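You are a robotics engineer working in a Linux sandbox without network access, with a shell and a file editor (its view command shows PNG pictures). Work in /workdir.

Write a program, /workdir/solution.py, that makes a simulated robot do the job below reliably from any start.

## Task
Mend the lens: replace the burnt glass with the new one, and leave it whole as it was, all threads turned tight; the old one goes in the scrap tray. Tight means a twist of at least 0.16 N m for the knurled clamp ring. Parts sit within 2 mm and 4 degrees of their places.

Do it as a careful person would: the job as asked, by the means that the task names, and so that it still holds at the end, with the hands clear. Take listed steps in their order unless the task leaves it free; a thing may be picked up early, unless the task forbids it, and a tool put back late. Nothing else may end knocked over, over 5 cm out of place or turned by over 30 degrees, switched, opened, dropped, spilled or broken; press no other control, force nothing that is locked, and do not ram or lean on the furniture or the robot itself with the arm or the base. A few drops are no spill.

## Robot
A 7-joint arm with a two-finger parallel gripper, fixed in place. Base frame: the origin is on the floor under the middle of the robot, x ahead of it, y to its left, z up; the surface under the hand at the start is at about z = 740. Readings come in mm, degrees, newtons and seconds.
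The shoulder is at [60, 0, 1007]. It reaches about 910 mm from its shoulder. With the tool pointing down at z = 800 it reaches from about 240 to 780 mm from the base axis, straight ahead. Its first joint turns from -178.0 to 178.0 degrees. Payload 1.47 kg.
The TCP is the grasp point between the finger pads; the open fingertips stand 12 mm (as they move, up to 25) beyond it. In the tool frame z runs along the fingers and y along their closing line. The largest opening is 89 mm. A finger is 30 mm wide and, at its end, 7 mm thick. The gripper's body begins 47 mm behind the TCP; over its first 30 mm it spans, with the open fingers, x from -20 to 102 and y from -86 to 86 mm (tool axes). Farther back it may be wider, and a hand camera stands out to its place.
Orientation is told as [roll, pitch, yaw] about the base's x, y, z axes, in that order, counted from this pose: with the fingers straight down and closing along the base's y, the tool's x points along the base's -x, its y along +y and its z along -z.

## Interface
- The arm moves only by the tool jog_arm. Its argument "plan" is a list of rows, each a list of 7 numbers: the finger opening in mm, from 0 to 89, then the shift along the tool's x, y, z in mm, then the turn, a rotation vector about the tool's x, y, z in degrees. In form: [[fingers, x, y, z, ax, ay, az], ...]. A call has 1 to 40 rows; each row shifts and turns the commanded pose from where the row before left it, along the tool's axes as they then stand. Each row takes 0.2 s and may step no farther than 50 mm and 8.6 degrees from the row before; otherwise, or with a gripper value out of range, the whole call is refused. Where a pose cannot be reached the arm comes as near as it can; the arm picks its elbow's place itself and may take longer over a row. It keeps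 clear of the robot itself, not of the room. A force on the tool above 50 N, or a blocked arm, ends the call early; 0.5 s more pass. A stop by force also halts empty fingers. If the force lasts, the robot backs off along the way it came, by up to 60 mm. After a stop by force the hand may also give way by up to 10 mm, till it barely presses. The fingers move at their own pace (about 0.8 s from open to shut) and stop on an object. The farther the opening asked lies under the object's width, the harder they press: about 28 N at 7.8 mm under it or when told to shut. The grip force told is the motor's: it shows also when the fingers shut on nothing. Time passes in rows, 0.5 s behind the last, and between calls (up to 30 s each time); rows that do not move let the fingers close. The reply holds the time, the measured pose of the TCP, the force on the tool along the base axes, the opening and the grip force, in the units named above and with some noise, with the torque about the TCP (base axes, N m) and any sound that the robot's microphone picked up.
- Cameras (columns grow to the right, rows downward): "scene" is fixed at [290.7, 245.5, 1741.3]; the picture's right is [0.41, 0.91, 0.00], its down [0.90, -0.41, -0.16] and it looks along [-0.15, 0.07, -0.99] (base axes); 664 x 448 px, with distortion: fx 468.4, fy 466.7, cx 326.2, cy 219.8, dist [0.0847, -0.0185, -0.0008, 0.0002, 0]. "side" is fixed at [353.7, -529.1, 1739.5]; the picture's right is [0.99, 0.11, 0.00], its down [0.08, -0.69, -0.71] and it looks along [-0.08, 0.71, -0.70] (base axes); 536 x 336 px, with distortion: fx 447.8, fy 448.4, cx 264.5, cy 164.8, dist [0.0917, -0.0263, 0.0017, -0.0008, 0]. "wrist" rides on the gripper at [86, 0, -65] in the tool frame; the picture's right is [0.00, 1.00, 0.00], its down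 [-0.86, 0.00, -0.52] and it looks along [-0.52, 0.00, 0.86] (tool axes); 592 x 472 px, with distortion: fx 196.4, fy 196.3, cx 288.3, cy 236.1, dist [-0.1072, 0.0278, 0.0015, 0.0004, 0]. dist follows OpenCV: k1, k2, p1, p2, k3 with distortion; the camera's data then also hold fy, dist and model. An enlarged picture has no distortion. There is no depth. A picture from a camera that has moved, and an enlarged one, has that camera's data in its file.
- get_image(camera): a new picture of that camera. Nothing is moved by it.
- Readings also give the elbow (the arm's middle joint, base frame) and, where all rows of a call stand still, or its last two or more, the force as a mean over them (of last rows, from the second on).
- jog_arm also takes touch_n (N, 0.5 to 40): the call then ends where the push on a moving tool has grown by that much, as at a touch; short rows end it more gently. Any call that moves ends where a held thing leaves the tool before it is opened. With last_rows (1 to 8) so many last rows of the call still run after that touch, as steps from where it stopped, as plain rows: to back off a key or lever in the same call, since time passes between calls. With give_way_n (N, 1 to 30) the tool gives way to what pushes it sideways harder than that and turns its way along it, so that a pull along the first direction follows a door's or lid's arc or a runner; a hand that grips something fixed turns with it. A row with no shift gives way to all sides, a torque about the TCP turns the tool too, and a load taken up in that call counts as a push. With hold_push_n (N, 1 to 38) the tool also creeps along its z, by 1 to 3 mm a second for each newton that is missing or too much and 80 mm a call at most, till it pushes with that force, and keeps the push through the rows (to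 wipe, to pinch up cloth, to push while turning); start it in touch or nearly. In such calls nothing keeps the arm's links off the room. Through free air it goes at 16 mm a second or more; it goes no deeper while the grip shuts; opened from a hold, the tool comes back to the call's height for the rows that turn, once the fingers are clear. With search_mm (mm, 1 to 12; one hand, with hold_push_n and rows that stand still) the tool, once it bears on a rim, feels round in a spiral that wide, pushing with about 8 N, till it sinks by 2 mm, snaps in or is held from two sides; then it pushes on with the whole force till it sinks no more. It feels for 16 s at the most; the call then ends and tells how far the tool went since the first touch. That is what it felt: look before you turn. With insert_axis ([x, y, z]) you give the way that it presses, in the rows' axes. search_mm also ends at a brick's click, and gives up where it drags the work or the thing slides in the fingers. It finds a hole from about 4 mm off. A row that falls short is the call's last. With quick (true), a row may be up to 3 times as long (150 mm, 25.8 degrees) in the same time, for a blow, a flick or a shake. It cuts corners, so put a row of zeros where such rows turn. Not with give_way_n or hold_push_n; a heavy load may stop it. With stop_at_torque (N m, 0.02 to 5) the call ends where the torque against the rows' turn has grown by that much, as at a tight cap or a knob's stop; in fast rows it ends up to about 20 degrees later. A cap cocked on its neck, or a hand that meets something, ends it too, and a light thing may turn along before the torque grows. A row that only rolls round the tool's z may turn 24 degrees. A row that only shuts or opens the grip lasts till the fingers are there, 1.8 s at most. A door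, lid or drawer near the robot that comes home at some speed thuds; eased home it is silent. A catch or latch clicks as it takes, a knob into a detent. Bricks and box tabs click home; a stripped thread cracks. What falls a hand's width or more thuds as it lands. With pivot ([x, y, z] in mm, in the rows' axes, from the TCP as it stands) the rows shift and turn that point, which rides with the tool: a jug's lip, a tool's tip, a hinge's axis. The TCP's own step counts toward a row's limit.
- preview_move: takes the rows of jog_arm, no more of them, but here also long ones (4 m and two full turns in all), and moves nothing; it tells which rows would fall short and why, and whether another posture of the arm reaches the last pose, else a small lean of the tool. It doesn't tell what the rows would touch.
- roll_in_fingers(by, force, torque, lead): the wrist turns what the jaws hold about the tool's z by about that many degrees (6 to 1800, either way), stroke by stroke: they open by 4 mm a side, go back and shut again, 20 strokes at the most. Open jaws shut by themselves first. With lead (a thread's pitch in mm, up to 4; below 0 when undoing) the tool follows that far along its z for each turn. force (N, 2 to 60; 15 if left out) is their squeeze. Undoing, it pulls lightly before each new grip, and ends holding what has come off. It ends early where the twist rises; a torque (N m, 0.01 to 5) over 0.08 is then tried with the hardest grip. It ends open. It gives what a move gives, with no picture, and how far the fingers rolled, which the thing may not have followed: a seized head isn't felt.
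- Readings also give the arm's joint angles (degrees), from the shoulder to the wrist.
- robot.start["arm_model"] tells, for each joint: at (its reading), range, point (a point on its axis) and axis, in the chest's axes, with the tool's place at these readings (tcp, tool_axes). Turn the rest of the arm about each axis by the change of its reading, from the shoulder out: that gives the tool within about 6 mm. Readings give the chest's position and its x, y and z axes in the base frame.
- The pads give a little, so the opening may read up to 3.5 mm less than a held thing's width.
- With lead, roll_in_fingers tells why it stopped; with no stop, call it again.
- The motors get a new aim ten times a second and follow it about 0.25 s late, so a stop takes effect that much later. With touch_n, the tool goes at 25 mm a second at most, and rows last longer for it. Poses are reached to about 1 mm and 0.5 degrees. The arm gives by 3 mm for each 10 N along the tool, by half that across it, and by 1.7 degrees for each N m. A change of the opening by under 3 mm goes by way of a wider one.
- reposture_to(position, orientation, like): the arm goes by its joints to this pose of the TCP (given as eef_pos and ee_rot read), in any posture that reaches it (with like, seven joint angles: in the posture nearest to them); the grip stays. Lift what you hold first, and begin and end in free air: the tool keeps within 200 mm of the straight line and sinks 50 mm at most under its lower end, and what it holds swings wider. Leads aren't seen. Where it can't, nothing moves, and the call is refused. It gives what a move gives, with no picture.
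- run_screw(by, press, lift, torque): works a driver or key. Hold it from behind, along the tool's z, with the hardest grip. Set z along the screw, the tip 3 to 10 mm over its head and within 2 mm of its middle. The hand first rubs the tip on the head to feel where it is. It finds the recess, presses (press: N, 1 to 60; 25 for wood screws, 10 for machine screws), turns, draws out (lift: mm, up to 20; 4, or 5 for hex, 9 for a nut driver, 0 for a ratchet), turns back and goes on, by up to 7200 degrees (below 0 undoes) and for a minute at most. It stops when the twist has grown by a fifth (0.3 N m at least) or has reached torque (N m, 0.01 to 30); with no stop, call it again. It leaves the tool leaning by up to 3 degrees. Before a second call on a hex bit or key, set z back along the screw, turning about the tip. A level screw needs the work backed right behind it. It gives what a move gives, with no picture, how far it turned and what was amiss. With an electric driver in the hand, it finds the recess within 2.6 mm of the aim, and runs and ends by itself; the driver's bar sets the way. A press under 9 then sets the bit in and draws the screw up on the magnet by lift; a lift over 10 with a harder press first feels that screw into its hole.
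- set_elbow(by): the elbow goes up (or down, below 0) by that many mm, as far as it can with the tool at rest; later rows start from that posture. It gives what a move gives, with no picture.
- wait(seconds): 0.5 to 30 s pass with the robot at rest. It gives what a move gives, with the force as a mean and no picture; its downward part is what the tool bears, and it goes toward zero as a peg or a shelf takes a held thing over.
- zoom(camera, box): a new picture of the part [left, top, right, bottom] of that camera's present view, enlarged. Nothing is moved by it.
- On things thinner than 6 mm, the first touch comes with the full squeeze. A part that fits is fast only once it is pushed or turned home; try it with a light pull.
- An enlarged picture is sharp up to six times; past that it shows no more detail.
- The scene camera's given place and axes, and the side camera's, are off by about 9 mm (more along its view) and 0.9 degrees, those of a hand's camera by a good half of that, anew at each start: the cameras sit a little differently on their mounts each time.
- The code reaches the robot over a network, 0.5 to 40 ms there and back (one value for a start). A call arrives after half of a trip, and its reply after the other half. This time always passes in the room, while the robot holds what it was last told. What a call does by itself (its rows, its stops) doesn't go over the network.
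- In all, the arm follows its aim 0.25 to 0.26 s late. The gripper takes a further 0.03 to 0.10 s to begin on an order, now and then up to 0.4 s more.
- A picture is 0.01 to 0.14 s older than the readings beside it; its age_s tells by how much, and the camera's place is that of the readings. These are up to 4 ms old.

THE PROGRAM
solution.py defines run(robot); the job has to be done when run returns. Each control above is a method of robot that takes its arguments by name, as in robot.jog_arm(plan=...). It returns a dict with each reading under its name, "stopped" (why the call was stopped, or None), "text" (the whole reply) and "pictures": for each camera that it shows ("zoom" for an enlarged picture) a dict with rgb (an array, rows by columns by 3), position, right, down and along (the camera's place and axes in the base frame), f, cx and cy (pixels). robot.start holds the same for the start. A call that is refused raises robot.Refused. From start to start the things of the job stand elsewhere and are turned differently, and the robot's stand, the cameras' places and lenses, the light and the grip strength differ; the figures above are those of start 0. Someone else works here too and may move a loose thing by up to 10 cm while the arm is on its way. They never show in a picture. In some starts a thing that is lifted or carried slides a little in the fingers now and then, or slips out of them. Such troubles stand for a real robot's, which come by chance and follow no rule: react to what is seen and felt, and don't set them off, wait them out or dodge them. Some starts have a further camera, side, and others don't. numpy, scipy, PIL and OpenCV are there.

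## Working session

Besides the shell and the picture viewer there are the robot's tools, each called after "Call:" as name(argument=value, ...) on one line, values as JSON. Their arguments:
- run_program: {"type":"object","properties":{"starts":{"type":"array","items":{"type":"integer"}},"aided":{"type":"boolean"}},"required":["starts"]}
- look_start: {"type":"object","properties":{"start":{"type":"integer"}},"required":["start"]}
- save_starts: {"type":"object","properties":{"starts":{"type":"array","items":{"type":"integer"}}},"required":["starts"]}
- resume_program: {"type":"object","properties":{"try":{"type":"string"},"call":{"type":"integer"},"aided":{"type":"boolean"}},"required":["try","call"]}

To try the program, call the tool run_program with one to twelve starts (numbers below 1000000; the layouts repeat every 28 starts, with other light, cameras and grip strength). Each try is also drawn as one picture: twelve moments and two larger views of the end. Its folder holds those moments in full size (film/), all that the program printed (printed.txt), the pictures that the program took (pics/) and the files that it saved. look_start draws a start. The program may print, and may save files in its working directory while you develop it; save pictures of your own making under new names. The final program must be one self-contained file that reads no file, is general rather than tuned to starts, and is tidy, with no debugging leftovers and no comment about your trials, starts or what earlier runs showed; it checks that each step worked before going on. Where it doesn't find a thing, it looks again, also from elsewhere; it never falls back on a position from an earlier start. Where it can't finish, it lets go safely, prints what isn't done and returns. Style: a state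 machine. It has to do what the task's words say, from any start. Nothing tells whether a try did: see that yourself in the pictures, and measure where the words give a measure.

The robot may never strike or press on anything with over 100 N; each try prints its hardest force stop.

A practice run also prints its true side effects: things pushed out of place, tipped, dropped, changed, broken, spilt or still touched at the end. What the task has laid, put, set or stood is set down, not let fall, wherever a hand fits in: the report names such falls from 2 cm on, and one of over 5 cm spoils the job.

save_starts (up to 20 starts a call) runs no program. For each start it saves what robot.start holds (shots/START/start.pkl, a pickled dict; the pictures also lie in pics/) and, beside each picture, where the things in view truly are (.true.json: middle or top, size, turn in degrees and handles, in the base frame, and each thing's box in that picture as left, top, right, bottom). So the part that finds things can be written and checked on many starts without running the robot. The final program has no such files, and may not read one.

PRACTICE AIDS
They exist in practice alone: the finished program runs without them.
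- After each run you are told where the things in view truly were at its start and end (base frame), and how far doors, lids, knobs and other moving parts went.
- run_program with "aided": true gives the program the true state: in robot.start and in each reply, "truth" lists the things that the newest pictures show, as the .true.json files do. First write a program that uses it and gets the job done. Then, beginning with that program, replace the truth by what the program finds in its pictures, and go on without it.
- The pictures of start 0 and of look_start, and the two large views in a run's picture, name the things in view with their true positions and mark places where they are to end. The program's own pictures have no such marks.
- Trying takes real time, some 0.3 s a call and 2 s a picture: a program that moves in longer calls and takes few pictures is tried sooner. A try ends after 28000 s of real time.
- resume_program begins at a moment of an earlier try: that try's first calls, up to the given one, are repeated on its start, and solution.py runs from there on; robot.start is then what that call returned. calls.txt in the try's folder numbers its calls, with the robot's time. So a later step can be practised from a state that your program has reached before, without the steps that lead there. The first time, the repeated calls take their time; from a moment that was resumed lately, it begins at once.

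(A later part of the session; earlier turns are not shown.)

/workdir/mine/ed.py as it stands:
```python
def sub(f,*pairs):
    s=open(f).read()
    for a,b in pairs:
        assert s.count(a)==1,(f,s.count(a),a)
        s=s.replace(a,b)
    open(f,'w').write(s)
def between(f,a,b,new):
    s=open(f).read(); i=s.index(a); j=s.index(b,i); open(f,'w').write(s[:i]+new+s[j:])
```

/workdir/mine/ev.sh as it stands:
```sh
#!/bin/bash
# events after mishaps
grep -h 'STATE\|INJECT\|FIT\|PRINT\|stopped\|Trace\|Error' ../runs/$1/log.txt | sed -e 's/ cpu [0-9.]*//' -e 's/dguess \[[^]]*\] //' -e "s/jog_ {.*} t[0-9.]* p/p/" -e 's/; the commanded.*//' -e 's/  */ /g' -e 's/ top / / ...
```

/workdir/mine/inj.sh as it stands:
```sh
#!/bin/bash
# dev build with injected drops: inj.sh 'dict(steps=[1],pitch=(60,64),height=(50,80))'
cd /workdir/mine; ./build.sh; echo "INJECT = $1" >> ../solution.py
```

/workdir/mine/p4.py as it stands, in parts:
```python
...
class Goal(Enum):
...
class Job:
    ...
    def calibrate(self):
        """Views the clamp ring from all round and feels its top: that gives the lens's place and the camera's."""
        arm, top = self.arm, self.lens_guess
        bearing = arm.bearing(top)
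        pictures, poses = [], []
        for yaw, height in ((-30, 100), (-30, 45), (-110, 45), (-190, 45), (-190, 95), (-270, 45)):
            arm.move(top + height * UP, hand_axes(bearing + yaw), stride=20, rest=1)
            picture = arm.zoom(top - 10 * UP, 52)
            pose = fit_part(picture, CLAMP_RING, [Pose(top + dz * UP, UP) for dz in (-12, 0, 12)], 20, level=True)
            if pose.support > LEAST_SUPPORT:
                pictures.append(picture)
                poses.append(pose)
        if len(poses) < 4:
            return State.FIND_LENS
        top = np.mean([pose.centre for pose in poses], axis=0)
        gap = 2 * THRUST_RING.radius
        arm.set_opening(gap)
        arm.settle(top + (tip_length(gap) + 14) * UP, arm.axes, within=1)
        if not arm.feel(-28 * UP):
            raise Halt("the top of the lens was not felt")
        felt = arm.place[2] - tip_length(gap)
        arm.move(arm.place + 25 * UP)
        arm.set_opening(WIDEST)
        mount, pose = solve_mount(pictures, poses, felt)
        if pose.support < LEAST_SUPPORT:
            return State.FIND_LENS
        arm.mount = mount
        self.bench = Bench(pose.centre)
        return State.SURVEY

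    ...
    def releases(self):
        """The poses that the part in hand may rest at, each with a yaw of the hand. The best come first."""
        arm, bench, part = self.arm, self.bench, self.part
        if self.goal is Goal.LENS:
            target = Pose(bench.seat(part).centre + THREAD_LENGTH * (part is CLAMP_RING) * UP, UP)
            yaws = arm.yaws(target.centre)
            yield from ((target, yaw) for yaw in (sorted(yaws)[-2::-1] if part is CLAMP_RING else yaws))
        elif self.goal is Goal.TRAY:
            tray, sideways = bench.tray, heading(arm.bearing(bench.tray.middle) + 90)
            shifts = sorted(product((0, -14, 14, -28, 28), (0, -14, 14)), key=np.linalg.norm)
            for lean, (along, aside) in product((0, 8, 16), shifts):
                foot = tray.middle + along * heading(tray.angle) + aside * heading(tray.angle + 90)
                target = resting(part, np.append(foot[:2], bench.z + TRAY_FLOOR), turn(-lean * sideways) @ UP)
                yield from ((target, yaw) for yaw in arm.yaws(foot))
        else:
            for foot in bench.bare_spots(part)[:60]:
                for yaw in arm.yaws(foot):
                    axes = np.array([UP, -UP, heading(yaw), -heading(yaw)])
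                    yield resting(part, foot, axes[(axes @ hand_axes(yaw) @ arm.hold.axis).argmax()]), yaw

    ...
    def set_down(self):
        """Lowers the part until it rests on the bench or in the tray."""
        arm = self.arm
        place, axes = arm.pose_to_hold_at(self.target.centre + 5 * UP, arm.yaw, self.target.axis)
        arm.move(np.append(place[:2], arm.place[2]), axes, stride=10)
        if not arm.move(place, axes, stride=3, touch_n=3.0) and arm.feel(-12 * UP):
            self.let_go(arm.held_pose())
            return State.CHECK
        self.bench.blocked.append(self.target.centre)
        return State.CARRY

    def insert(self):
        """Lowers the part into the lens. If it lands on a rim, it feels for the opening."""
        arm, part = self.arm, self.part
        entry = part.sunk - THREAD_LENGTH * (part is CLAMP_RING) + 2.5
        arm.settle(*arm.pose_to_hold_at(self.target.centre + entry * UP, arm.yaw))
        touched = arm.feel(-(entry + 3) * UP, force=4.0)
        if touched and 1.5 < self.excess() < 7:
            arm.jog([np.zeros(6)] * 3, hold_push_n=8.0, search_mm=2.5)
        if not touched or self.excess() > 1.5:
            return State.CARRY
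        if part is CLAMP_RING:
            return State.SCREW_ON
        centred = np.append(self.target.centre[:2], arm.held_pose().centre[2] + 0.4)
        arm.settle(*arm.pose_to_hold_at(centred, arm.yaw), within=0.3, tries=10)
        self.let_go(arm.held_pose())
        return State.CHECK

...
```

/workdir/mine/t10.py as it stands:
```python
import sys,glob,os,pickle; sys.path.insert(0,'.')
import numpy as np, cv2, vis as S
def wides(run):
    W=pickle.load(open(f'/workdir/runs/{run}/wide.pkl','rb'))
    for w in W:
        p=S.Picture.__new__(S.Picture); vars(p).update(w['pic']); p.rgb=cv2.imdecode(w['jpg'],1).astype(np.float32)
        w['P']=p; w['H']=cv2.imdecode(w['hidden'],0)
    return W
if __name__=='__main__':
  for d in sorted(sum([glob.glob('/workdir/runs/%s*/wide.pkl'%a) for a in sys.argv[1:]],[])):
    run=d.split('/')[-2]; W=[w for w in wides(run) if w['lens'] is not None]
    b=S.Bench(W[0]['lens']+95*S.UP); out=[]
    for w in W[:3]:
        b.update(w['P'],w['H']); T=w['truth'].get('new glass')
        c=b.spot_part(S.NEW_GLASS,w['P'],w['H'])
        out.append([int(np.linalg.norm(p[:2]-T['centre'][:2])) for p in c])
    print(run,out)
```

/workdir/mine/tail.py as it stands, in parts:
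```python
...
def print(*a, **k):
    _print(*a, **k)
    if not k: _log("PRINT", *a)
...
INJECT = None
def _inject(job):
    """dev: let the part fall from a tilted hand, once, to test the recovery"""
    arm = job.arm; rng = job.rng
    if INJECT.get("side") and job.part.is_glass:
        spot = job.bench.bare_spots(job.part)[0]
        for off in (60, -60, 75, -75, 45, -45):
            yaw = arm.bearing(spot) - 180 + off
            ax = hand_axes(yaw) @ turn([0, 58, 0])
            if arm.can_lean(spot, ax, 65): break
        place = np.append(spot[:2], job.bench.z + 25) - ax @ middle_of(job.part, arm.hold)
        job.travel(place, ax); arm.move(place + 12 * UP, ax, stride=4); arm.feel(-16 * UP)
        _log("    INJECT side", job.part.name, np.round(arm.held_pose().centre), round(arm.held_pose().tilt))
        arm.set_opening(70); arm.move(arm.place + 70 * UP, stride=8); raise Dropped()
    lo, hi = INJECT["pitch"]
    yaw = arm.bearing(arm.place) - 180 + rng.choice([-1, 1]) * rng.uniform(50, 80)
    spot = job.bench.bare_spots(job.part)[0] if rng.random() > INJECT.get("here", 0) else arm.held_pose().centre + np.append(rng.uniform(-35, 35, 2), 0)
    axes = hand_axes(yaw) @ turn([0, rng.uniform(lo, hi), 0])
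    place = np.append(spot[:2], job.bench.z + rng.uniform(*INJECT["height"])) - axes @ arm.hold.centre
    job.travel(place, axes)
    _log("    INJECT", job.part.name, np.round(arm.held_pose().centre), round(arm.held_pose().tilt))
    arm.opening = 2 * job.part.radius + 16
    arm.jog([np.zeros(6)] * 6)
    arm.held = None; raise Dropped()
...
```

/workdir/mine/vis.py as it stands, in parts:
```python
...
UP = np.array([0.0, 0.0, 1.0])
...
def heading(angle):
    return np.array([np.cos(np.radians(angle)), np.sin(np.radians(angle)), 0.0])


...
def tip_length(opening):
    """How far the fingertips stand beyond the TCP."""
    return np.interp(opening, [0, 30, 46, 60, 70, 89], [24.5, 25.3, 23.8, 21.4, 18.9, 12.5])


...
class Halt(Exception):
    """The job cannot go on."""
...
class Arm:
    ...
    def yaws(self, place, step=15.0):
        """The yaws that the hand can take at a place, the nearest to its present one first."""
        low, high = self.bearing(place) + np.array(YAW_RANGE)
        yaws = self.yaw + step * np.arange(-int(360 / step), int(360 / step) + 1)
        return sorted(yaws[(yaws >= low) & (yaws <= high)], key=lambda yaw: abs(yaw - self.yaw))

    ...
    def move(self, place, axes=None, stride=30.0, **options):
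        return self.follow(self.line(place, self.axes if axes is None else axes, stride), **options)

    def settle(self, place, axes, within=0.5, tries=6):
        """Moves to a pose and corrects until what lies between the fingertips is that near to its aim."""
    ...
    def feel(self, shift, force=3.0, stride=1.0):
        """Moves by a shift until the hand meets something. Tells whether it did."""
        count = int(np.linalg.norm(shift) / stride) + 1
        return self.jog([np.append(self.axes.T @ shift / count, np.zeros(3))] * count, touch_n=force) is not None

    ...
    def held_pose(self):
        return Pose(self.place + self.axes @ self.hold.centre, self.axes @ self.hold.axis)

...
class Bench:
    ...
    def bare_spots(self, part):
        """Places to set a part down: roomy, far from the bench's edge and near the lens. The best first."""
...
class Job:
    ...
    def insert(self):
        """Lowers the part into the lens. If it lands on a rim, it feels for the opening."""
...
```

Call:
run_program(starts=[28,32,35,38], aided=true)

```text
start 28: the program ran to its end; ended at 648 s after 352 calls; force stops 0; side effects: none; picture: runs/020_start28/film.png
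truly, at the start (base frame, mm): new glass middle [302.0, 377.0, 753.0], turned -122.0 degrees; green thrust ring middle [258.0, 442.0, 824.0], turned -45.0 degrees; knurled clamp ring middle [258.0, 442.0, 819.0], turned -45.0 degrees; burnt glass middle [258.0, 442.0, 814.0], turned -45.0 degrees; lens scrap top [379.0, 178.0, 744.0], turned -26.0 degrees; lens leaflet middle [334.0, 603.0, 873.0], turned -43.0 degrees; rubber pad middle [124.0, 548.0, 744.0], turned -45.0 degrees; scrap tray middle [379.0, 178.0, 752.0], turned -26.0 degrees
truly, at the end (base frame, mm): new glass middle [258.0, 442.0, 814.0], turned -81.0 degrees; green thrust ring middle [258.0, 442.0, 824.0], turned -164.0 degrees; knurled clamp ring middle [258.0, 442.0, 819.0], turned -60.0 degrees; burnt glass middle [378.0, 178.0, 751.0], turned -131.0 degrees; lens scrap top [379.0, 178.0, 744.0], turned -26.0 degrees; scrap tray middle [379.0, 178.0, 752.0], turned -26.0 degrees
The clamp ring is set aside.
The thrust ring is set aside.
The burnt glass is laid in the scrap tray.
The new glass slipped out of the fingers.
The new glass is fitted to the lens.
The thrust ring slipped out of the fingers.
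The thrust ring is set aside.
The new glass is fitted to the lens.
The thrust ring is fitted to the lens.
The clamp ring slipped out of the fingers.
The clamp ring is set aside.
The thrust ring is fitted to the lens.
The clamp ring is fitted to the lens.
The lens is mended.

start 32: the program ran to its end; ended at 673 s after 379 calls; force stops 0; side effects: none; picture: runs/020_start32/film.png
truly, at the start (base frame, mm): new glass middle [75.0, 453.0, 747.0], turned -168.0 degrees; green thrust ring middle [258.0, 442.0, 824.0], turned -45.0 degrees; knurled clamp ring middle [258.0, 442.0, 819.0], turned -45.0 degrees; burnt glass middle [258.0, 442.0, 814.0], turned -45.0 degrees; lens scrap top [394.0, 177.0, 744.0], turned -20.0 degrees; lens leaflet middle [387.0, 552.0, 873.0], turned -45.0 degrees; scrap tray middle [394.0, 177.0, 752.0], turned -20.0 degrees
truly, at the end (base frame, mm): new glass middle [259.0, 442.0, 814.0], turned -65.0 degrees; green thrust ring middle [259.0, 441.0, 824.0], turned 114.0 degrees; knurled clamp ring middle [258.0, 442.0, 819.0], turned 58.0 degrees; burnt glass middle [388.0, 168.0, 751.0], turned -60.0 degrees; lens scrap top [393.0, 173.0, 744.0], turned -20.0 degrees; scrap tray middle [393.0, 173.0, 752.0], turned -20.0 degrees; lens leaflet middle [387.0, 552.0, 873.0], turned -45.0 degrees
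The clamp ring is set aside.
The thrust ring is set aside.
The burnt glass is laid in the scrap tray.
The new glass slipped out of the fingers.
The new glass is fitted to the lens.
The thrust ring slipped out of the fingers.
The thrust ring is set aside.
The new glass is fitted to the lens.
The thrust ring is fitted to the lens.
The clamp ring slipped out of the fingers.
The clamp ring is set aside.
The thrust ring is fitted to the lens.
The clamp ring is fitted to the lens.
The lens is mended.

start 35: the program ran to its end; ended at 842 s after 478 calls; force stops 0; side effects: none; picture: runs/020_start35/film.png
truly, at the start (base frame, mm): new glass middle [166.0, 688.0, 753.0], turned -46.0 degrees; green thrust ring middle [364.0, 619.0, 824.0], turned -45.0 degrees; knurled clamp ring middle [364.0, 619.0, 819.0], turned -45.0 degrees; burnt glass middle [364.0, 619.0, 814.0], turned -45.0 degrees; lens scrap top [593.0, 417.0, 744.0], turned -56.0 degrees
truly, at the end (base frame, mm): new glass middle [364.0, 619.0, 814.0], turned 178.0 degrees; green thrust ring middle [364.0, 619.0, 824.0], turned -127.0 degrees; knurled clamp ring middle [364.0, 619.0, 819.0], turned 135.0 degrees; burnt glass middle [592.0, 419.0, 751.0], turned -59.0 degrees; lens scrap top [593.0, 417.0, 744.0], turned -56.0 degrees; scrap tray middle [593.0, 417.0, 752.0], turned -56.0 degrees; lens leaflet middle [469.0, 751.0, 873.0], turned -46.0 degrees
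The clamp ring is set aside.
The thrust ring is set aside.
The burnt glass is laid in the scrap tray.
The new glass slipped out of the fingers.
The new glass is set aside.
The new glass is fitted to the lens.
The thrust ring slipped out of the fingers.
The thrust ring is set aside.
The new glass is fitted to the lens.
The thrust ring is fitted to the lens.
The clamp ring is set aside.
The thrust ring is fitted to the lens.
The clamp ring slipped out of the fingers.
The clamp ring is set aside.
The thrust ring is fitted to the lens.
The clamp ring is fitted to the lens.
The lens is mended.

start 38: the program ran to its end; ended at 844 s after 547 calls; force stops 0; side effects: none; picture: runs/020_start38/film.png
truly, at the start (base frame, mm): new glass middle [200.0, 471.0, 747.0], turned 78.0 degrees; green thrust ring middle [293.0, 548.0, 824.0], turned -45.0 degrees; knurled clamp ring middle [293.0, 548.0, 819.0], turned -45.0 degrees; burnt glass middle [293.0, 548.0, 814.0], turned -45.0 degrees; lens scrap top [425.0, 329.0, 744.0], turned -58.0 degrees; scrap tray middle [425.0, 329.0, 752.0], turned -58.0 degrees
truly, at the end (base frame, mm): new glass middle [294.0, 548.0, 814.0], turned 71.0 degrees; green thrust ring middle [293.0, 548.0, 824.0], turned -133.0 degrees; knurled clamp ring middle [293.0, 548.0, 819.0], turned -137.0 degrees; burnt glass middle [422.0, 339.0, 751.0], turned -44.0 degrees; lens scrap top [420.0, 337.0, 744.0], turned -56.0 degrees; scrap tray middle [420.0, 337.0, 752.0], turned -56.0 degrees; lens leaflet middle [416.0, 681.0, 873.0], turned -49.0 degrees
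The clamp ring is set aside.
The thrust ring is set aside.
The burnt glass is laid in the scrap tray.
The new glass slipped out of the fingers.
The new glass is fitted to the lens.
The thrust ring slipped out of the fingers.
The thrust ring is set aside.
The new glass is fitted to the lens.
The thrust ring is fitted to the lens.
The clamp ring slipped out of the fingers.
The clamp ring is set aside.
The thrust ring is fitted to the lens.
The clamp ring is fitted to the lens.
The lens is mended.
```

```bash
cd /workdir/mine && python3 sm.py 020 | cut -c1-1100; grep -c 'out of reach' ../runs/020*/log.txt; grep -n 'repo\|TRUTH scrap tray\|TRUTH lens leaf\|TRUTH rubber' ../runs/020*/log.txt | cut -c1-200
```

```text
020_start28 [I] [U] [A] [A] approach grasp SLIP search [L] approach grasp SLIP search [A] [A] approach [L] approach grasp SLIP search approach approach [S] inspect | off 0.5 0.6 0.3 | Mz 0.26 | F 12.4 | odd 0.3,20.1,-0° -17.6,22.2,-49° 4.8,15.5,-29° 
020_start32 [I] [U] [A] [A] approach grasp SLIP search [L] approach grasp SLIP search approach approach [L] approach grasp SLIP search [A] [A] approach [S] inspect | off 0.5 0.5 0.3 | Mz 0.26 | F 16.0 | odd -2.1,16.4,-0° -17.3,19.2,-50° -5.8,4.8,-29° 
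020_start35 [I] [U] [A] [A] approach grasp SLIP search approach grasp carry carry set_down carry set_down check [L] approach grasp SLIP search [A] [A] [A] approach [L] approach search approach approach approach grasp SLIP search [A] [A] approach [S] inspect | off 0.9 0.6 0.4 | Mz 0.24 | F 6.0 | odd -0.9,15.8,10° -0.9,15.5,10° -1.0,15.6,10° 4.9,29.1,15° -17.9,22.7,-50° 3.4,17.2,-29° -18.1,21.0,-49° -4.6,5.0,-29° 
020_start38 [I] [U] [A] [A] approach grasp SLIP search approach grasp carry insert carry insert check approach grasp SLIP search [A] [A] [A] approach [L] approach grasp SLIP search [A] approach [S] inspect | off 0.4 0.4 0.3 | Mz 0.26 | F 4.6 | odd 4.5,29.1,15° -18.6,22.2,-49° 4.0,15.4,-29° -4.9,5.0,-29° 
../runs/020_start28/log.txt:0
../runs/020_start32/log.txt:0
../runs/020_start35/log.txt:4
../runs/020_start38/log.txt:0
../runs/020_start32/log.txt:178:      TRUTH scrap tray [394.0, 177.0, 752.0] -> [394.0, 173.0, 752.0] tilt 0 yaw -20.0
../runs/020_start35/log.txt:202:  130 repo {'position': [380.4, 93.1, 1059.4], 'orientation': [0.0, 0.0, 0.0], 'like': [68.5, -38.8, -37.6, 127.3, -22.5, 85.6, -140.7]} t267.2 p[380.4, 93.2, 1059.4] r
../runs/020_start38/log.txt:550:      TRUTH scrap tray [425.0, 329.0, 752.0] -> [420.0, 337.0, 752.0] tilt 0 yaw -56.0
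```

```bash
cd /workdir/mine && sed -n 170,180p ../runs/020_start32/log.txt | cut -c1-200; echo; sed -n 543,551p ../runs/020_start38/log.txt | cut -c1-200; echo; sed -n 194,204p ../runs/020_start35/log.txt | cut -c1-330; echo; ./ev.sh 020_start35 | awk '/INJECT new/{f=1} f' | grep -v 'like False\|sup 0.[0-4]' | head -24;  ./ev.sh 020_start38 | awk '/INJECT new/{f=1} f' | grep -v 'like False\|sup 0.[0-4]' | head -20
```

```text
STATE set_down burnt glass TRAY cpu 17
  113 jog_ {'rows': 1, 'g': 0.0, 'd': [-0.3, 0.2, 0.0, 0.1, 0.8, 0.0]} t229.1 p[388.4, 172.3, 812.8] r[0.1, 0.5, 1.2] F[0.1, 0.7, -0.3] Mz0.02 w45.8 g26.8 j7 -155.5 
  114 jog_ {'touch_n': 3.0, 'rows': 11, 'g': 0.0, 'd': [0.3, -0.2, 32.8, 0.1, 0.0, -0.0]} t231.9 p[387.7, 172.4, 780.3] r[0.1, 0.5, 1.2] F[0.0, 0.3, -0.7] Mz0.04 w45.8 g27.8 j7 -151.6 
      TRUTH burnt glass [389.0, 172.0, 790.0] -> [388.0, 172.0, 757.0] tilt 1 yaw -60.0
  115 jog_ {'touch_n': 3.0, 'rows': 13, 'g': 0.0, 'd': [-0.1, -0.0, 12.0, 0.0, 0.0, 0.0]} t234.2 p[388.1, 171.7, 774.7] r[0.1, 0.5, 1.2] F[-0.2, -0.5, -0.4] Mz-0.03 w45.8 g28.0 j7 -150.9 stopped in ro
      TRUTH burnt glass [388.0, 172.0, 757.0] -> [389.0, 172.0, 752.0] tilt 0 yaw -60.0
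  116 jog_ {'rows': 2, 'g': 60.0, 'd': [0.0, 0.0, 0.0, 0.0, 0.0, 0.0]} t235.3 p[388.1, 171.8, 774.7] r[0.1, 0.5, 1.2] F[0.05, -0.08, 0.22] Mz0.0 w59.7 g0.0 j7 -150.9 
      TRUTH burnt glass [389.0, 172.0, 752.0] -> [388.0, 168.0, 751.0] tilt 0 yaw -60.0
      TRUTH scrap tray [394.0, 177.0, 752.0] -> [394.0, 173.0, 752.0] tilt 0 yaw -20.0
  117 jog_ {'rows': 6, 'g': 60.0, 'd': [0.0, -0.0, -38.5, -0.0, -0.0, 0.0]} t237.0 p[387.9, 172.2, 813.9] r[0.1, 0.4, 1.2] F[1.1, 0.0, -0.1] Mz0.03 w59.7 g0.0 j7 -155.6 
STATE check burnt glass TRAY cpu 17

    BENCH ('plate', ([293.0, 548.0], 43.5)) ('card', ([418.0, 681.0], 42.0)) ('tray', ([427.0, 330.0], 120.0)) ('pad', ([157.0, 652.0], 45.0))
    HOLD [-1.49 -0.11 15.59] [ 0.008 -0.006 -1.   ] target [293.4 548.1 831. ]
STATE insert thrust ring LENS cpu 76
  383 jog_ {'rows': 2, 'g': 0.0, 'd': [-0.1, -0.4, 14.6, -0.1, 0.1, -0.0]} t516.8 p[293.8, 549.4, 853.6] r[-0.4, 0.3, -82.3] F[0.3, 0.6, -0.9] Mz0.04 w45.6 g27.1 j7 -32.2 
  384 jog_ {'touch_n': 4.0, 'rows': 11, 'g': 0.0, 'd': [-0.1, 0.1, 10.5, 0.0, 0.0, 0.0]} t519.7 p[294.0, 549.7, 846.8] r[-0.4, 0.3, -82.3] F[-0.4, -0.6, 0.6] Mz0.0 w45.6 g27.8 j7 -32.2 stopped in row 
      TRUTH green thrust ring [384.0, 459.0, 747.0] -> [294.0, 548.0, 824.0] tilt 0 yaw -133.0
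      TRUTH burnt glass [426.0, 331.0, 751.0] -> [422.0, 339.0, 751.0] tilt 0 yaw -44.0
      TRUTH scrap tray [425.0, 329.0, 752.0] -> [420.0, 337.0, 752.0] tilt 0 yaw -56.0
  385 jog_ {'rows': 1, 'g': 0.0, 'd': [-0.1, -0.6, -0.4, -0.1, 0.1, -0.0]} t520.4 p[293.1, 549.1, 847.7] r[-0.5, 0.3, -82.3] F[-0.2, 0.7, -0.5] Mz-0.01 w45.6 g26.9 j7 -32.1 

      TRUTH new glass [166.0, 688.0, 753.0] -> [166.0, 688.0, 761.0] tilt 14 yaw -46.0
  126 jog_ {'rows': 5, 'g': 0.0, 'd': [-8.3, 2.8, -33.3, 0.0, 0.0, 0.0]} t259.7 p[159.5, 686.1, 817.0] r[4.8, -14.0, -0.4] F[-0.06, -0.07, 0.05] Mz0.02 w46.0 g27.0 j7 -97.2 
      TRUTH new glass [166.0, 688.0, 761.0] -> [165.0, 688.0, 795.0] tilt 14 yaw -46.0
  127 get_image {'camera': 'wrist'}
  128 jog_ {'rows': 33, 'g': 0.0, 'd': [81.6, 16.7, -4.5, 4.7, 70.3, 158.7]} t263.5 p[158.8, 715.6, 820.7] r[0.2, -0.1, -40.4] F[-0.2, 0.4, -0.2] Mz0.02 w46.0 g27.2 j7 -61.3 out of reach, approached as far as the arm can: row 9 (row 9: the arm is stretched; short by 6.0 mm and 7.0 degrees)
      TRUTH new glass [165.0, 688.0, 795.0] -> [159.0, 716.0, 798.0] tilt 0 yaw -86.0
  129 jog_ {'rows': 8, 'g': 0.0, 'd': [-0.4, 0.8, -238.7, -0.0, -0.0, 0.0]} t264.4 p[157.9, 713.6, 840.3] r[0.2, -0.1, -40.3] F[0.6, 0.7, 0.1] Mz0.0 w46.0 g26.8 j7 -61.4 out of reach, approached as far as the arm can: row 1 (row 1: the arm is stretched; short by 11.0 mm and 0.0 degrees)
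      TRUTH new glass [159.0, 716.0, 798.0] -> [158.0, 713.0, 818.0] tilt 0 yaw -85.0
  130 repo {'position': [380.4, 93.1, 1059.4], 'orientation': [0.0, 0.0, 0.0], 'like': [68.5, -38.8, -37.6, 127.3, -22.5, 85.6, -140.7]} t267.2 p[380.4, 93.2, 1059.4] r[0.0, -0.1, 0.1] F[-0.4, 0.6, -0.4] Mz0.03 w46.0 g26.8 j7 -141.7 
      TRUTH new glass [158.0, 713.0, 818.0] -> [380.0, 93.0, 1037.0] tilt 0 yaw -45.0
  131 jog_ {'rows': 40, 'g': 0.0, 'd': [442.9, 122.3, 170.1, 0.1, 0.1, 116.7]} t275.9 p[213.4, 616.6, 888.8] r[-0.1, 0.2, -116.8] F[-0.3, 0.2, 0.1] Mz-0.02 w46.0 g26.8 j7 9.7 

 INJECT new glass [182. 706. 842.] 0
PRINT The new glass slipped out of the fingers.
STATE search new glass LENS
 FIT new glass [181.99 705.8 761.23] tilt 0.8 sup 0.91 like True err [-0.1 -0.3 -1.3] ttilt 0
STATE approach new glass LENS
 FIT new glass [182.02 706.08 762.28] tilt 0.2 sup 0.93 like True err [ 0. 0.1 -0.2] ttilt 0
STATE grasp new glass LENS
STATE carry new glass LENS
STATE carry new glass ASIDE
 FIT new glass [354.92 459.25 796.57] tilt 0.4 sup 0.83 like True err [-0.1 0.2 -0.9] ttilt 0
STATE set_down new glass ASIDE
 152 p[353.1, 457.7, 802.4] r[-0.1, 10.3, -137.2] F[0.3, 0.0, -0.4] Mz0.0 w45.8 g26.9 j7 17.1 stopped in row 5: the force on the t
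STATE carry new glass ASIDE
 FIT new glass [352.94 508.52 796.61] tilt 0.3 sup 0.84 like True err [-0. 0.5 -0.9] ttilt 1
STATE set_down new glass ASIDE
 159 p[352.1, 507.6, 770.1] r[0.2, 9.9, -137.2] F[0.1, 0.1, 1.3] Mz-0.02 w45.8 g26.4 j7 20.7 stopped in row 10: the force on the t
STATE check new glass ASIDE
 FIT new glass [353.43 508.61 754.4 ] tilt 0.4 sup 0.95 like True err [ 0.4 -0.4 -0.1] ttilt 0
PRINT The new glass is set aside.
STATE approach new glass LENS
 FIT new glass [353.35 508.44 754.08] tilt 0.9 sup 0.92 like True err [ 0.3 -0.6 -0.4] ttilt 0
STATE grasp new glass LENS
STATE carry new glass LENS
 FIT new glass [363.1 618.88 840.92] tilt 0.5 sup 0.89 like True err [-0.9 -0.2 -0.6] ttilt 0
 INJECT new glass [143. 518. 809.] 54
PRINT The new glass slipped out of the fingers.
STATE search new glass LENS
 FIT new glass [ 65.06 608.5 754.42] tilt 0.2 sup 0.91 like True err [ 0. 0.5 -0.1] ttilt 180
STATE approach new glass LENS
 FIT new glass [ 65.23 608.47 754.34] tilt 0.4 sup 0.93 like True err [ 0.3 0.4 -0.2] ttilt 180
STATE grasp new glass LENS
STATE carry new glass LENS
 FIT new glass [292.53 549.35 842.24] tilt 0.4 sup 0.90 like True err [-0.4 0.3 -0.3] ttilt 180
STATE insert new glass LENS
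STATE carry new glass LENS
 FIT new glass [293.74 548.09 840.47] tilt 0.4 sup 0.90 like True err [-0.3 0.1 -0. ] ttilt 179
STATE insert new glass LENS
 165 p[293.2, 548.8, 836.1] r[0.2, 0.7, -42.6] F[-0.3, 0.6, -0.3] Mz0.01 w46.2 g27.7 j7 -66.7 stopped in row 10: the force on the 
STATE check new glass LENS
 FIT new glass [293.11 547.97 820.76] tilt 0.2 sup 0.90 like True err [-0.9 -0. -0.7] ttilt 180
PRINT The new glass is fitted to the lens.
STATE approach thrust ring LENS
 FIT thrust ring [384.46 458.77 754.92] tilt 0.1 sup 0.94 like True err [ 0.5 -0.2 0.4] ttilt 0
STATE grasp thrust ring LENS
```

```bash
cd /workdir/mine && grep -n '^  15[0-3] ' ../runs/020_start35/log.txt | cut -c1-330; echo; grep -A3 '^  15[5-9] \|^  16[0-1] ' ../runs/020_start38/log.txt | grep -v FIT| cut -c1-250 | head -30; python3 - <<'EOF'
import sys; sys.path.insert(0,'.')
from t10 import *
for w in wides('020_start38'): print(w['n'],w['truth'].get('scrap tray',{}).get('centre'),end='; ')
EOF
grep 'INJECT\|BENCH\|STATE' ../runs/020_start38/log.txt | awk '/INJECT thrust/{f=1} f' | cut -c1-120 | sed -e "s/('plate.*('tray'/tray/" | head -30
```

```text
241:  150 zoom {'camera': 'wrist', 'box': [195, 215, 384, 365]}
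246:  151 jog_ {'rows': 1, 'g': 0.0, 'd': [-1.0, 0.0, -0.2, -0.0, 0.4, -0.0]} t304.9 p[352.5, 457.5, 811.8] r[-0.1, 10.3, -137.2] F[0.3, -0.1, -0.4] Mz-0.03 w45.8 g27.1 j7 17.1 
247:  152 jog_ {'touch_n': 3.0, 'rows': 13, 'g': 0.0, 'd': [-6.3, 0.3, 35.9, -0.3, 0.0, -0.0]} t306.5 p[353.1, 457.7, 802.4] r[-0.1, 10.3, -137.2] F[0.3, 0.0, -0.4] Mz0.0 w45.8 g26.9 j7 17.1 stopped in row 5: the force on the tool changed by as much as was asked; the commanded pose now lies on the row's line, as far along as the
250:  153 jog_ {'rows': 4, 'g': 0.0, 'd': [1.8, -0.0, -9.9, -0.0, 0.0, -0.0]} t307.8 p[353.1, 457.3, 812.5] r[-0.1, 10.3, -137.2] F[-0.14, -0.21, -0.24] Mz-0.02 w45.8 g26.5 j7 17.1 

  155 jog_ {'rows': 1, 'g': 0.0, 'd': [1.0, 0.0, 0.1, 0.1, -0.1, 0.1]} t294.2 p[292.6, 547.7, 842.5] r[0.1, 0.8, -41.7] F[0.5, 0.0, -0.2] Mz0.0 w46.2 g28.1 j7 -67.8 
  156 jog_ {'rows': 1, 'g': 0.0, 'd': [0.1, 0.8, -1.2, 0.0, -0.1, 0.1]} t294.9 p[293.3, 548.1, 844.1] r[0.0, 0.3, -42.2] F[-0.2, 0.3, -0.9] Mz0.02 w46.2 g27.7 j7 -67.1 
      TRUTH new glass [293.0, 548.0, 820.0] -> [294.0, 548.0, 822.0] tilt 180 yaw 72.0
  157 jog_ {'touch_n': 4.0, 'rows': 11, 'g': 0.0, 'd': [-0.1, 0.0, 10.5, 0.0, 0.0, 0.0]} t297.7 p[293.2, 548.5, 836.0] r[0.1, 0.3, -42.3] F[0.2, 0.5, 1.3] Mz0.03 w46.2 g27.6 j7 -66.9 
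      TRUTH new glass [294.0, 548.0, 822.0] -> [294.0, 548.0, 814.0] tilt 180 yaw 72.0
STATE carry new glass LENS cpu 19
  158 jog_ {'rows': 5, 'g': 0.0, 'd': [0.1, -0.1, -21.2, 0.0, 0.4, 0.0]} t299.2 p[293.5, 548.4, 855.6] r[-0.2, 0.9, -42.2] F[0.11, -0.26, 0.01] Mz-0.04 w46.2 g27.6 j7 -67.7 
      TRUTH new glass [294.0, 548.0, 814.0] -> [294.0, 548.0, 833.0] tilt 179 yaw 72.0
  159 zoom {'camera': 'wrist', 'box': [200, 212, 374, 351]}
    BENCH ('plate', ([293.0, 548.0], 43.5)) ('card', ([418.0, 681.0], 42.0)) ('tray', ([425.0, 330.0], 123.0)) ('pad', ([157.0, 654.0], 45.0))
    HOLD [-0.63 -0.02 15.13] [ 0.01   0.002 -1.   ] target [293.4 548.1 821. ]
--
  160 jog_ {'rows': 2, 'g': 0.0, 'd': [0.1, -0.3, 12.0, -0.3, -0.3, -0.0]} t300.4 p[292.9, 547.6, 843.9] r[0.2, 0.7, -42.1] F[-0.1, 0.3, -0.5] Mz0.02 w46.2 g28.1 j7 -67.3 
      TRUTH new glass [294.0, 548.0, 833.0] -> [294.0, 547.0, 822.0] tilt 180 yaw 72.0
  161 jog_ {'rows': 1, 'g': 0.0, 'd': [0.4, 0.7, 0.3, 0.1, -0.1, 0.1]} t301.2 p[292.5, 548.5, 843.2] r[0.2, 0.7, -42.1] F[0.3, 0.2, -0.7] Mz0.01 w46.2 g28.3 j7 -67.2 
  162 jog_ {'rows': 1, 'g': 0.0, 'd': [-0.5, 0.3, -0.4, 0.1, -0.1, 0.1]} t301.9 p[293.0, 547.7, 844.1] r[0.1, 0.2, -42.1] F[-0.6, 0.0, -1.2] Mz-0.02 w46.2 g28.1 j7 -67.0 
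  163 jog_ {'rows': 1, 'g': 0.0, 'd': [0.4, 0.6, 0.5, -0.0, 0.4, 0.1]} t302.7 p[293.4, 549.1, 843.9] r[-0.3, 0.8, -42.1] F[-0.1, -1.2, 0.5] Mz0.01 w46.2 g27.4 j7 -67.5 
      TRUTH new glass [294.0, 547.0, 822.0] -> [294.0, 549.0, 822.0] tilt 179 yaw 72.0
2 [425.0, 329.0, 752.0]; 22 [425.0, 329.0, 752.0]; 77 [425.0, 329.0, 752.0]; 99 [425.0, 329.0, 752.0]; 117 [425.0, 329.0, 752.0]; 132 [425.0, 329.0, 752.0]; 137 [425.0, 329.0, 752.0]; 180 [425.0, 329.0, 752.0]; 185 [425.0, 329.0, 752.0]; 205 [425.0, 329.0, 752.0]; 246 [425.0, 329.0, 752.0]; 357 [425.0, 329.0, 752.0]; 403 [420.0, 337.0, 752.0]; 408 [420.0, 337.0, 752.0]; 415 [420.0, 337.0, 752.0]; 422 [420.0, 337.0, 752.0]; 429 [420.0, 337.0, 752.0]; 445 [420.0, 337.0, 752.0]; 546 [420.0, 337.0, 752.0];     INJECT thrust ring [383. 459. 818.] 56
STATE search thrust ring ASIDE cpu 21
    BENCH tray, ([427.0, 330.0], 120.0)) ('pad', (
STATE approach thrust ring ASIDE cpu 23
STATE grasp thrust ring ASIDE cpu 25
STATE carry thrust ring ASIDE cpu 27
    BENCH tray, ([427.0, 330.0], 120.0)) ('pad', (
STATE set_down thrust ring ASIDE cpu 51
STATE check thrust ring ASIDE cpu 51
STATE approach thrust ring ASIDE cpu 51
STATE grasp thrust ring ASIDE cpu 52
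STATE carry thrust ring ASIDE cpu 52
    BENCH tray, ([427.0, 330.0], 120.0)) ('pad', (
STATE set_down thrust ring ASIDE cpu 67
STATE check thrust ring ASIDE cpu 67
STATE approach thrust ring ASIDE cpu 70
STATE grasp thrust ring ASIDE cpu 73
STATE carry thrust ring ASIDE cpu 73
    BENCH tray, ([427.0, 330.0], 120.0)) ('pad', (
STATE set_down thrust ring ASIDE cpu 75
STATE check thrust ring ASIDE cpu 75
STATE approach new glass LENS cpu 75
STATE approach thrust ring LENS cpu 76
STATE grasp thrust ring LENS cpu 76
STATE carry thrust ring LENS cpu 76
    BENCH tray, ([427.0, 330.0], 120.0)) ('pad', (
STATE insert thrust ring LENS cpu 76
STATE check thrust ring LENS cpu 76
STATE approach clamp ring LENS cpu 76
STATE grasp clamp ring LENS cpu 79
```

```bash
cd /workdir/mine && awk '/^  18[5-9] |^  19[0-9] /{f=1} /^  384 /{f=0} f' ../runs/020_start38/log.txt | grep -v 'FIT\|zoom\|BENCH\|TRUTH green' | sed -e "s/jog_ {//" -e "s/'//g" -e 's/ Mz.*j7/ j7/' | cut -c1-150 | awk 'NR<=400' | awk '/STATE/{print; next} {print}' | grep -n '' | sed -n '1,20p;'  ; echo ...; grep -c . /dev/null; awk '/^  24[6-9] /{f=1} /^  384 /{f=0} f' ../runs/020_start38/log.txt | grep -v 'FIT\|zoom\|BENCH\|TRUTH green\|prev' | sed -e "s/jog_ {//" -e "s/'//g" -e 's/ Mz.*j7/ j7/' | cut -c1-150 | tail -42; grep -c 'prev' ../runs/020*/log.txt
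```

```text
1:  185 get_image {camera: wrist}
2:STATE approach thrust ring ASIDE cpu 23
3:  187 preview_move {rows: 7, g: 89.0, d: [71.0, 70.3, 130.3, -0.3, -26.0, -60.0]}
4:  188 preview_move {rows: 7, g: 89.0, d: [81.8, 54.0, 130.3, -0.3, -26.0, -45.0]}
5:  189 preview_move {rows: 7, g: 89.0, d: [71.0, 70.3, 130.3, -0.3, -26.0, -60.0]}
6:  190 rows: 2, g: 60.0, d: [0.0, 0.0, 0.0, 0.0, 0.0, 0.0]} t342.2 p[370.9, 466.3, 909.1] r[-0.5, 56.1, 157.1] F[0.19, 0.11, -0.07] j7 114.8 
7:  191 rows: 23, g: 60.0, d: [95.9, 79.1, 103.8, -0.3, -56.1, -60.1]} t347.4 p[478.2, 390.5, 806.8] r[0.3, -0.2, -142.5] F[0.1, -0.1, -0.8] j7 -3.6 
8:STATE grasp thrust ring ASIDE cpu 25
9:  193 preview_move {rows: 3, g: 60.0, d: [-32.2, -1.5, 27.9, 0.3, 30.2, 0.1]}
10:  194 preview_move {rows: 3, g: 60.0, d: [-32.2, -1.5, 27.9, 0.3, 30.2, 0.1]}
11:  195 preview_move {rows: 3, g: 60.0, d: [-32.1, -2.9, 27.8, -3.5, 30.1, 14.5]}
12:  196 rows: 7, g: 60.0, d: [13.8, 0.4, -3.3, 2.3, -14.8, 14.8]} t350.9 p[490.2, 398.0, 809.4] r[-0.1, -14.6, -157.2] F[0.04, -0.11, -0.32] j7 8.4 
13:  197 rows: 2, g: 52.0, d: [0.0, 0.0, 0.0, 0.0, 0.0, 0.0]} t352.1 p[490.3, 398.1, 809.4] r[0.0, -15.1, -157.2] F[-0.06, 0.13, -0.17] j7 8.5 
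14:  198 touch_n: 4.0, rows: 8, g: 52.0, d: [1.0, 0.4, 28.6, 0.1, 0.1, 0.3]} t354.4 p[484.3, 394.3, 780.6] r[0.0, -15.1, -157.7] F[0.2, -0.4, 0.1] j7 8.3
15:  199 touch_n: 4.0, rows: 3, g: 52.0, d: [0.2, -0.8, 11.9, -0.1, 0.1, -0.2]} t355.5 p[481.5, 394.4, 768.5] r[-0.1, -14.7, -157.7] F[-0.2, 0.2, 0.6] j7
16:  200 rows: 1, g: 52.0, d: [-0.4, 0.4, -0.4, -0.2, -0.3, -0.2]} t356.2 p[481.4, 394.5, 768.4] r[0.0, -15.1, -157.2] F[0.6, 0.0, -0.8] j7 7.8 
17:  201 rows: 1, g: 52.0, d: [-0.4, 0.5, -0.5, 0.1, 0.1, 0.3]} t357.0 p[481.5, 394.4, 769.3] r[0.0, -15.1, -157.7] F[-0.3, -0.1, -0.7] j7 8.2 
18:  202 rows: 4, g: 0.0, d: [0.0, 0.0, 0.0, 0.0, 0.0, 0.0]} t358.7 p[481.5, 394.4, 769.5] r[0.0, -15.1, -157.7] F[0.09, -0.08, 0.36] j7 8.2 
19:  203 touch_n: 7.0, rows: 9, g: 0.0, d: [-2.1, 0.0, -7.7, 0.0, 0.0, 0.0]} t361.1 p[480.8, 393.8, 777.4] r[0.0, -15.1, -157.7] F[0.3, 0.5, 0.3] j7 7.5 
20:STATE carry thrust ring ASIDE cpu 27
...
0
  346 rows: 22, g: 60.0, d: [-100.7, -0.8, -1.6, -0.2, 91.0, 0.2]} t463.3 p[170.7, 451.8, 806.1] r[0.4, 59.8, -82.7] F[0.7, 0.2, 0.1] j7 -170.1 
STATE grasp thrust ring ASIDE cpu 73
  350 touch_n: 4.0, rows: 10, g: 60.0, d: [-15.3, -0.3, 33.3, 0.6, 0.2, -0.1]} t468.9 p[168.4, 471.9, 776.6] r[0.3, 59.8, -82.3] F[0.5, 0.9, 0.0] j7 -
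  351 touch_n: 4.0, rows: 4, g: 60.0, d: [0.1, -0.4, 14.0, 0.1, 0.2, 0.1]} t470.3 p[166.2, 484.9, 769.9] r[-0.1, 60.2, -82.6] F[0.5, 0.4, 0.2] j7 -175
  352 rows: 1, g: 60.0, d: [-0.7, 0.1, -0.8, -0.0, -0.2, -0.0]} t471.0 p[165.6, 483.4, 769.6] r[-0.1, 60.2, -82.7] F[-0.5, 0.3, -0.3] j7 -175.9 
  353 rows: 1, g: 60.0, d: [0.3, 0.8, 0.3, 0.1, -0.2, -0.1]} t471.8 p[166.7, 484.2, 769.9] r[0.3, 59.8, -82.3] F[0.4, -0.3, -0.7] j7 -175.9 
  354 rows: 4, g: 0.0, d: [0.0, 0.0, 0.0, 0.0, 0.0, 0.0]} t473.5 p[166.6, 484.4, 770.0] r[0.3, 59.8, -82.3] F[-0.06, -0.09, -0.19] j7 -175.9 
  355 touch_n: 7.0, rows: 9, g: 0.0, d: [6.9, 0.0, -4.0, 0.0, 0.0, 0.0]} t475.8 p[166.3, 484.4, 777.5] r[0.3, 59.8, -82.2] F[-0.3, -0.1, 0.4] j7 -174.
STATE carry thrust ring ASIDE cpu 73
  356 rows: 5, g: 0.0, d: [29.8, 0.1, -17.4, -0.0, -0.0, 0.0]} t477.4 p[166.4, 484.0, 811.5] r[0.3, 59.8, -82.3] F[-0.03, 0.04, -0.11] j7 -168.6 
  357 get_image {camera: wrist}
  359 rows: 15, g: 0.0, d: [37.4, 10.4, 10.8, 0.1, -90.0, -0.1]} t482.5 p[172.8, 515.2, 814.0] r[-0.1, -30.0, -82.3] F[-0.6, -0.1, 0.2] j7 -15.9 
    HOLD [ 4.04 -0.38 15.39] [-0.507  0.011 -0.862] target [173.4 508.1 755. ]
STATE set_down thrust ring ASIDE cpu 75
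  361 rows: 1, g: 0.0, d: [-2.4, -0.1, 1.4, -0.7, -0.5, 0.2]} t483.9 p[173.1, 512.7, 812.9] r[0.8, -30.7, -82.3] F[0.5, -0.6, -0.9] j7 -15.5 
  362 touch_n: 3.0, rows: 13, g: 0.0, d: [18.9, -0.5, 32.5, 0.2, 0.2, 0.2]} t487.0 p[174.1, 512.3, 775.9] r[0.6, -30.4, -82.7] F[0.2, -0.3, 0.5] j7 -1
  363 touch_n: 3.0, rows: 13, g: 0.0, d: [6.1, -0.1, 10.3, 0.0, 0.0, 0.0]} t489.1 p[174.2, 513.1, 771.7] r[0.5, -30.3, -82.7] F[0.1, -0.2, -0.1] j7 -1
  364 rows: 2, g: 60.0, d: [0.0, 0.0, 0.0, 0.0, 0.0, 0.0]} t490.3 p[174.2, 513.0, 771.7] r[0.6, -30.3, -82.7] F[-0.12, 0.03, 0.29] j7 -14.8 
  365 rows: 6, g: 60.0, d: [0.0, -0.0, -38.0, 0.0, 0.0, 0.0]} t492.0 p[171.0, 531.0, 804.4] r[0.5, -30.3, -82.6] F[0.1, -0.6, -0.3] j7 -15.0 
STATE check thrust ring ASIDE cpu 75
PRINT The thrust ring is set aside.
STATE approach new glass LENS cpu 75
  367 rows: 18, g: 60.0, d: [-1.6, 123.7, -69.8, 0.5, 30.3, -0.0]} t496.4 p[293.5, 547.6, 874.7] r[0.0, -0.1, -82.2] F[0.26, -0.04, 0.16] j7 -32.4 
PRINT The new glass is fitted to the lens.
STATE approach thrust ring LENS cpu 76
  369 rows: 13, g: 60.0, d: [-24.7, -122.9, 65.9, -0.0, 0.1, -0.0]} t499.6 p[174.5, 506.6, 808.5] r[0.0, -0.1, -82.2] F[0.0, 0.5, 1.1] j7 -20.7 
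STATE grasp thrust ring LENS cpu 76
  371 touch_n: 4.0, rows: 7, g: 60.0, d: [-0.5, 0.6, 24.7, -0.0, 0.1, -0.0]} t501.7 p[175.2, 507.4, 784.1] r[0.0, -0.1, -82.2] F[0.1, -0.2, 0.2] j7 -2
  372 touch_n: 4.0, rows: 4, g: 60.0, d: [-1.2, -0.2, 13.3, -0.0, 0.1, -0.0]} t503.1 p[175.9, 505.9, 771.3] r[0.0, -0.1, -82.2] F[0.9, -0.2, -0.5] j7 
  373 rows: 1, g: 60.0, d: [0.4, -0.7, 0.5, -0.0, 0.1, -0.0]} t503.9 p[175.4, 507.1, 771.5] r[0.3, 0.6, -82.2] F[-0.5, -0.6, 0.6] j7 -20.6 
  374 rows: 1, g: 60.0, d: [-0.9, -0.4, 0.7, 0.3, -0.6, -0.0]} t504.6 p[174.2, 505.0, 769.7] r[0.1, -0.1, -82.2] F[0.4, -1.3, 0.7] j7 -20.5 
  375 rows: 1, g: 60.0, d: [1.0, 1.1, -1.1, 0.1, 0.1, 0.0]} t505.4 p[176.0, 506.0, 770.3] r[0.0, -0.1, -82.2] F[-0.7, -0.1, 0.4] j7 -20.7 
  376 rows: 1, g: 60.0, d: [0.3, -0.8, -0.5, -0.0, 0.1, -0.0]} t506.1 p[175.3, 507.0, 770.3] r[0.0, -0.1, -82.2] F[0.8, 0.0, 0.1] j7 -20.6 
  377 rows: 1, g: 60.0, d: [-0.8, -0.3, -0.5, -0.0, 0.1, -0.0]} t506.9 p[174.6, 505.4, 771.8] r[0.1, -0.1, -82.2] F[0.0, 0.6, -0.2] j7 -20.6 
  378 rows: 1, g: 60.0, d: [0.7, 0.6, 1.0, 0.1, 0.1, 0.0]} t507.6 p[175.4, 506.6, 770.5] r[-0.6, 0.2, -82.3] F[-1.2, -0.4, 0.6] j7 -21.5 
  379 rows: 4, g: 0.0, d: [0.0, 0.0, 0.0, 0.0, 0.0, 0.0]} t509.4 p[176.0, 507.4, 771.0] r[-0.4, 0.3, -82.3] F[-0.09, 0.0, 0.27] j7 -21.3 
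  380 touch_n: 7.0, rows: 9, g: 0.0, d: [0.0, -0.1, -8.0, 0.0, 0.0, 0.0]} t511.7 p[175.3, 507.1, 778.2] r[-0.4, 0.3, -82.3] F[-0.3, -0.2, -0.4] j7 -21
STATE carry thrust ring LENS cpu 76
  381 rows: 16, g: 0.0, d: [26.4, 122.9, -90.5, 0.0, 0.0, 0.0]} t515.6 p[293.9, 549.6, 868.7] r[-0.4, 0.3, -82.3] F[-0.05, 0.5, -0.07] j7 -32.2 
    HOLD [-1.49 -0.11 15.59] [ 0.008 -0.006 -1.   ] target [293.4 548.1 831. ]
STATE insert thrust ring LENS cpu 76
  383 rows: 2, g: 0.0, d: [-0.1, -0.4, 14.6, -0.1, 0.1, -0.0]} t516.8 p[293.8, 549.4, 853.6] r[-0.4, 0.3, -82.3] F[0.3, 0.6, -0.9] j7 -32.2 
../runs/020_start28/log.txt:17
../runs/020_start32/log.txt:10
../runs/020_start35/log.txt:38
../runs/020_start38/log.txt:122
```

```bash
cd /workdir/mine && cat > /tmp/e8.py <<'EOF'
import sys; sys.path.insert(0,'/workdir/mine')
from ed import *
sub('p4.py',
("""        arm.settle(top + (tip_length(gap) + 14) * UP, arm.axes, within=1)
        if not arm.feel(-28 * UP):
            raise Halt("the top of the lens was not felt")
        felt = arm.place[2] - tip_length(gap)
        arm.move(arm.place + 25 * UP)
""","""        arm.settle(top + (tip_length(gap) + 14) * UP, arm.axes, within=1)
        felt = np.inf
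        for rise in (4, 25):   # twice, since a jolt may pass for a touch
            if not arm.feel((top[2] - 14 + tip_length(gap) - arm.place[2]) * UP):
                raise Halt("the top of the lens was not felt")
            if arm.place[2] - tip_length(gap) < felt - 1.5:
                felt = arm.place[2] - tip_length(gap)
            arm.move(arm.place + rise * UP)
"""),
("""                yield from ((target, yaw) for yaw in arm.yaws(foot))
""","""                yaws = sorted(arm.yaws(foot), key=lambda yaw: abs(heading(yaw) @ heading(tray.angle)) > 0.5)
                yield from ((target, yaw) for yaw in yaws)
"""),
("stride=3, touch_n=3.0) and","stride=3, touch_n=4.0) and"),
("-(entry + 3) * UP","-(entry + 5) * UP"))
sub('tail.py',("""    spot = job.bench.bare_spots(job.part)[0] if rng.random() > INJECT.get("here", 0) else arm.held_pose().centre + np.append(rng.uniform(-35, 35, 2), 0)
""","""    spot = job.bench.bare_spots(job.part)[0] if rng.random() > INJECT.get("here", 0) else (job.bench.tray.middle if job.goal is Goal.TRAY else job.bench.lens) + np.append(rng.uniform(-1, 1, 2) * INJECT.get("spread", 35), 0)
"""))
EOF
python3 /tmp/e8.py && ./inj.sh 'dict(steps=[1,2,3,4,5],pitch=(0,25),height=(50,60),here=1,spread=30)'
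```

```text
1505 vis.py
```

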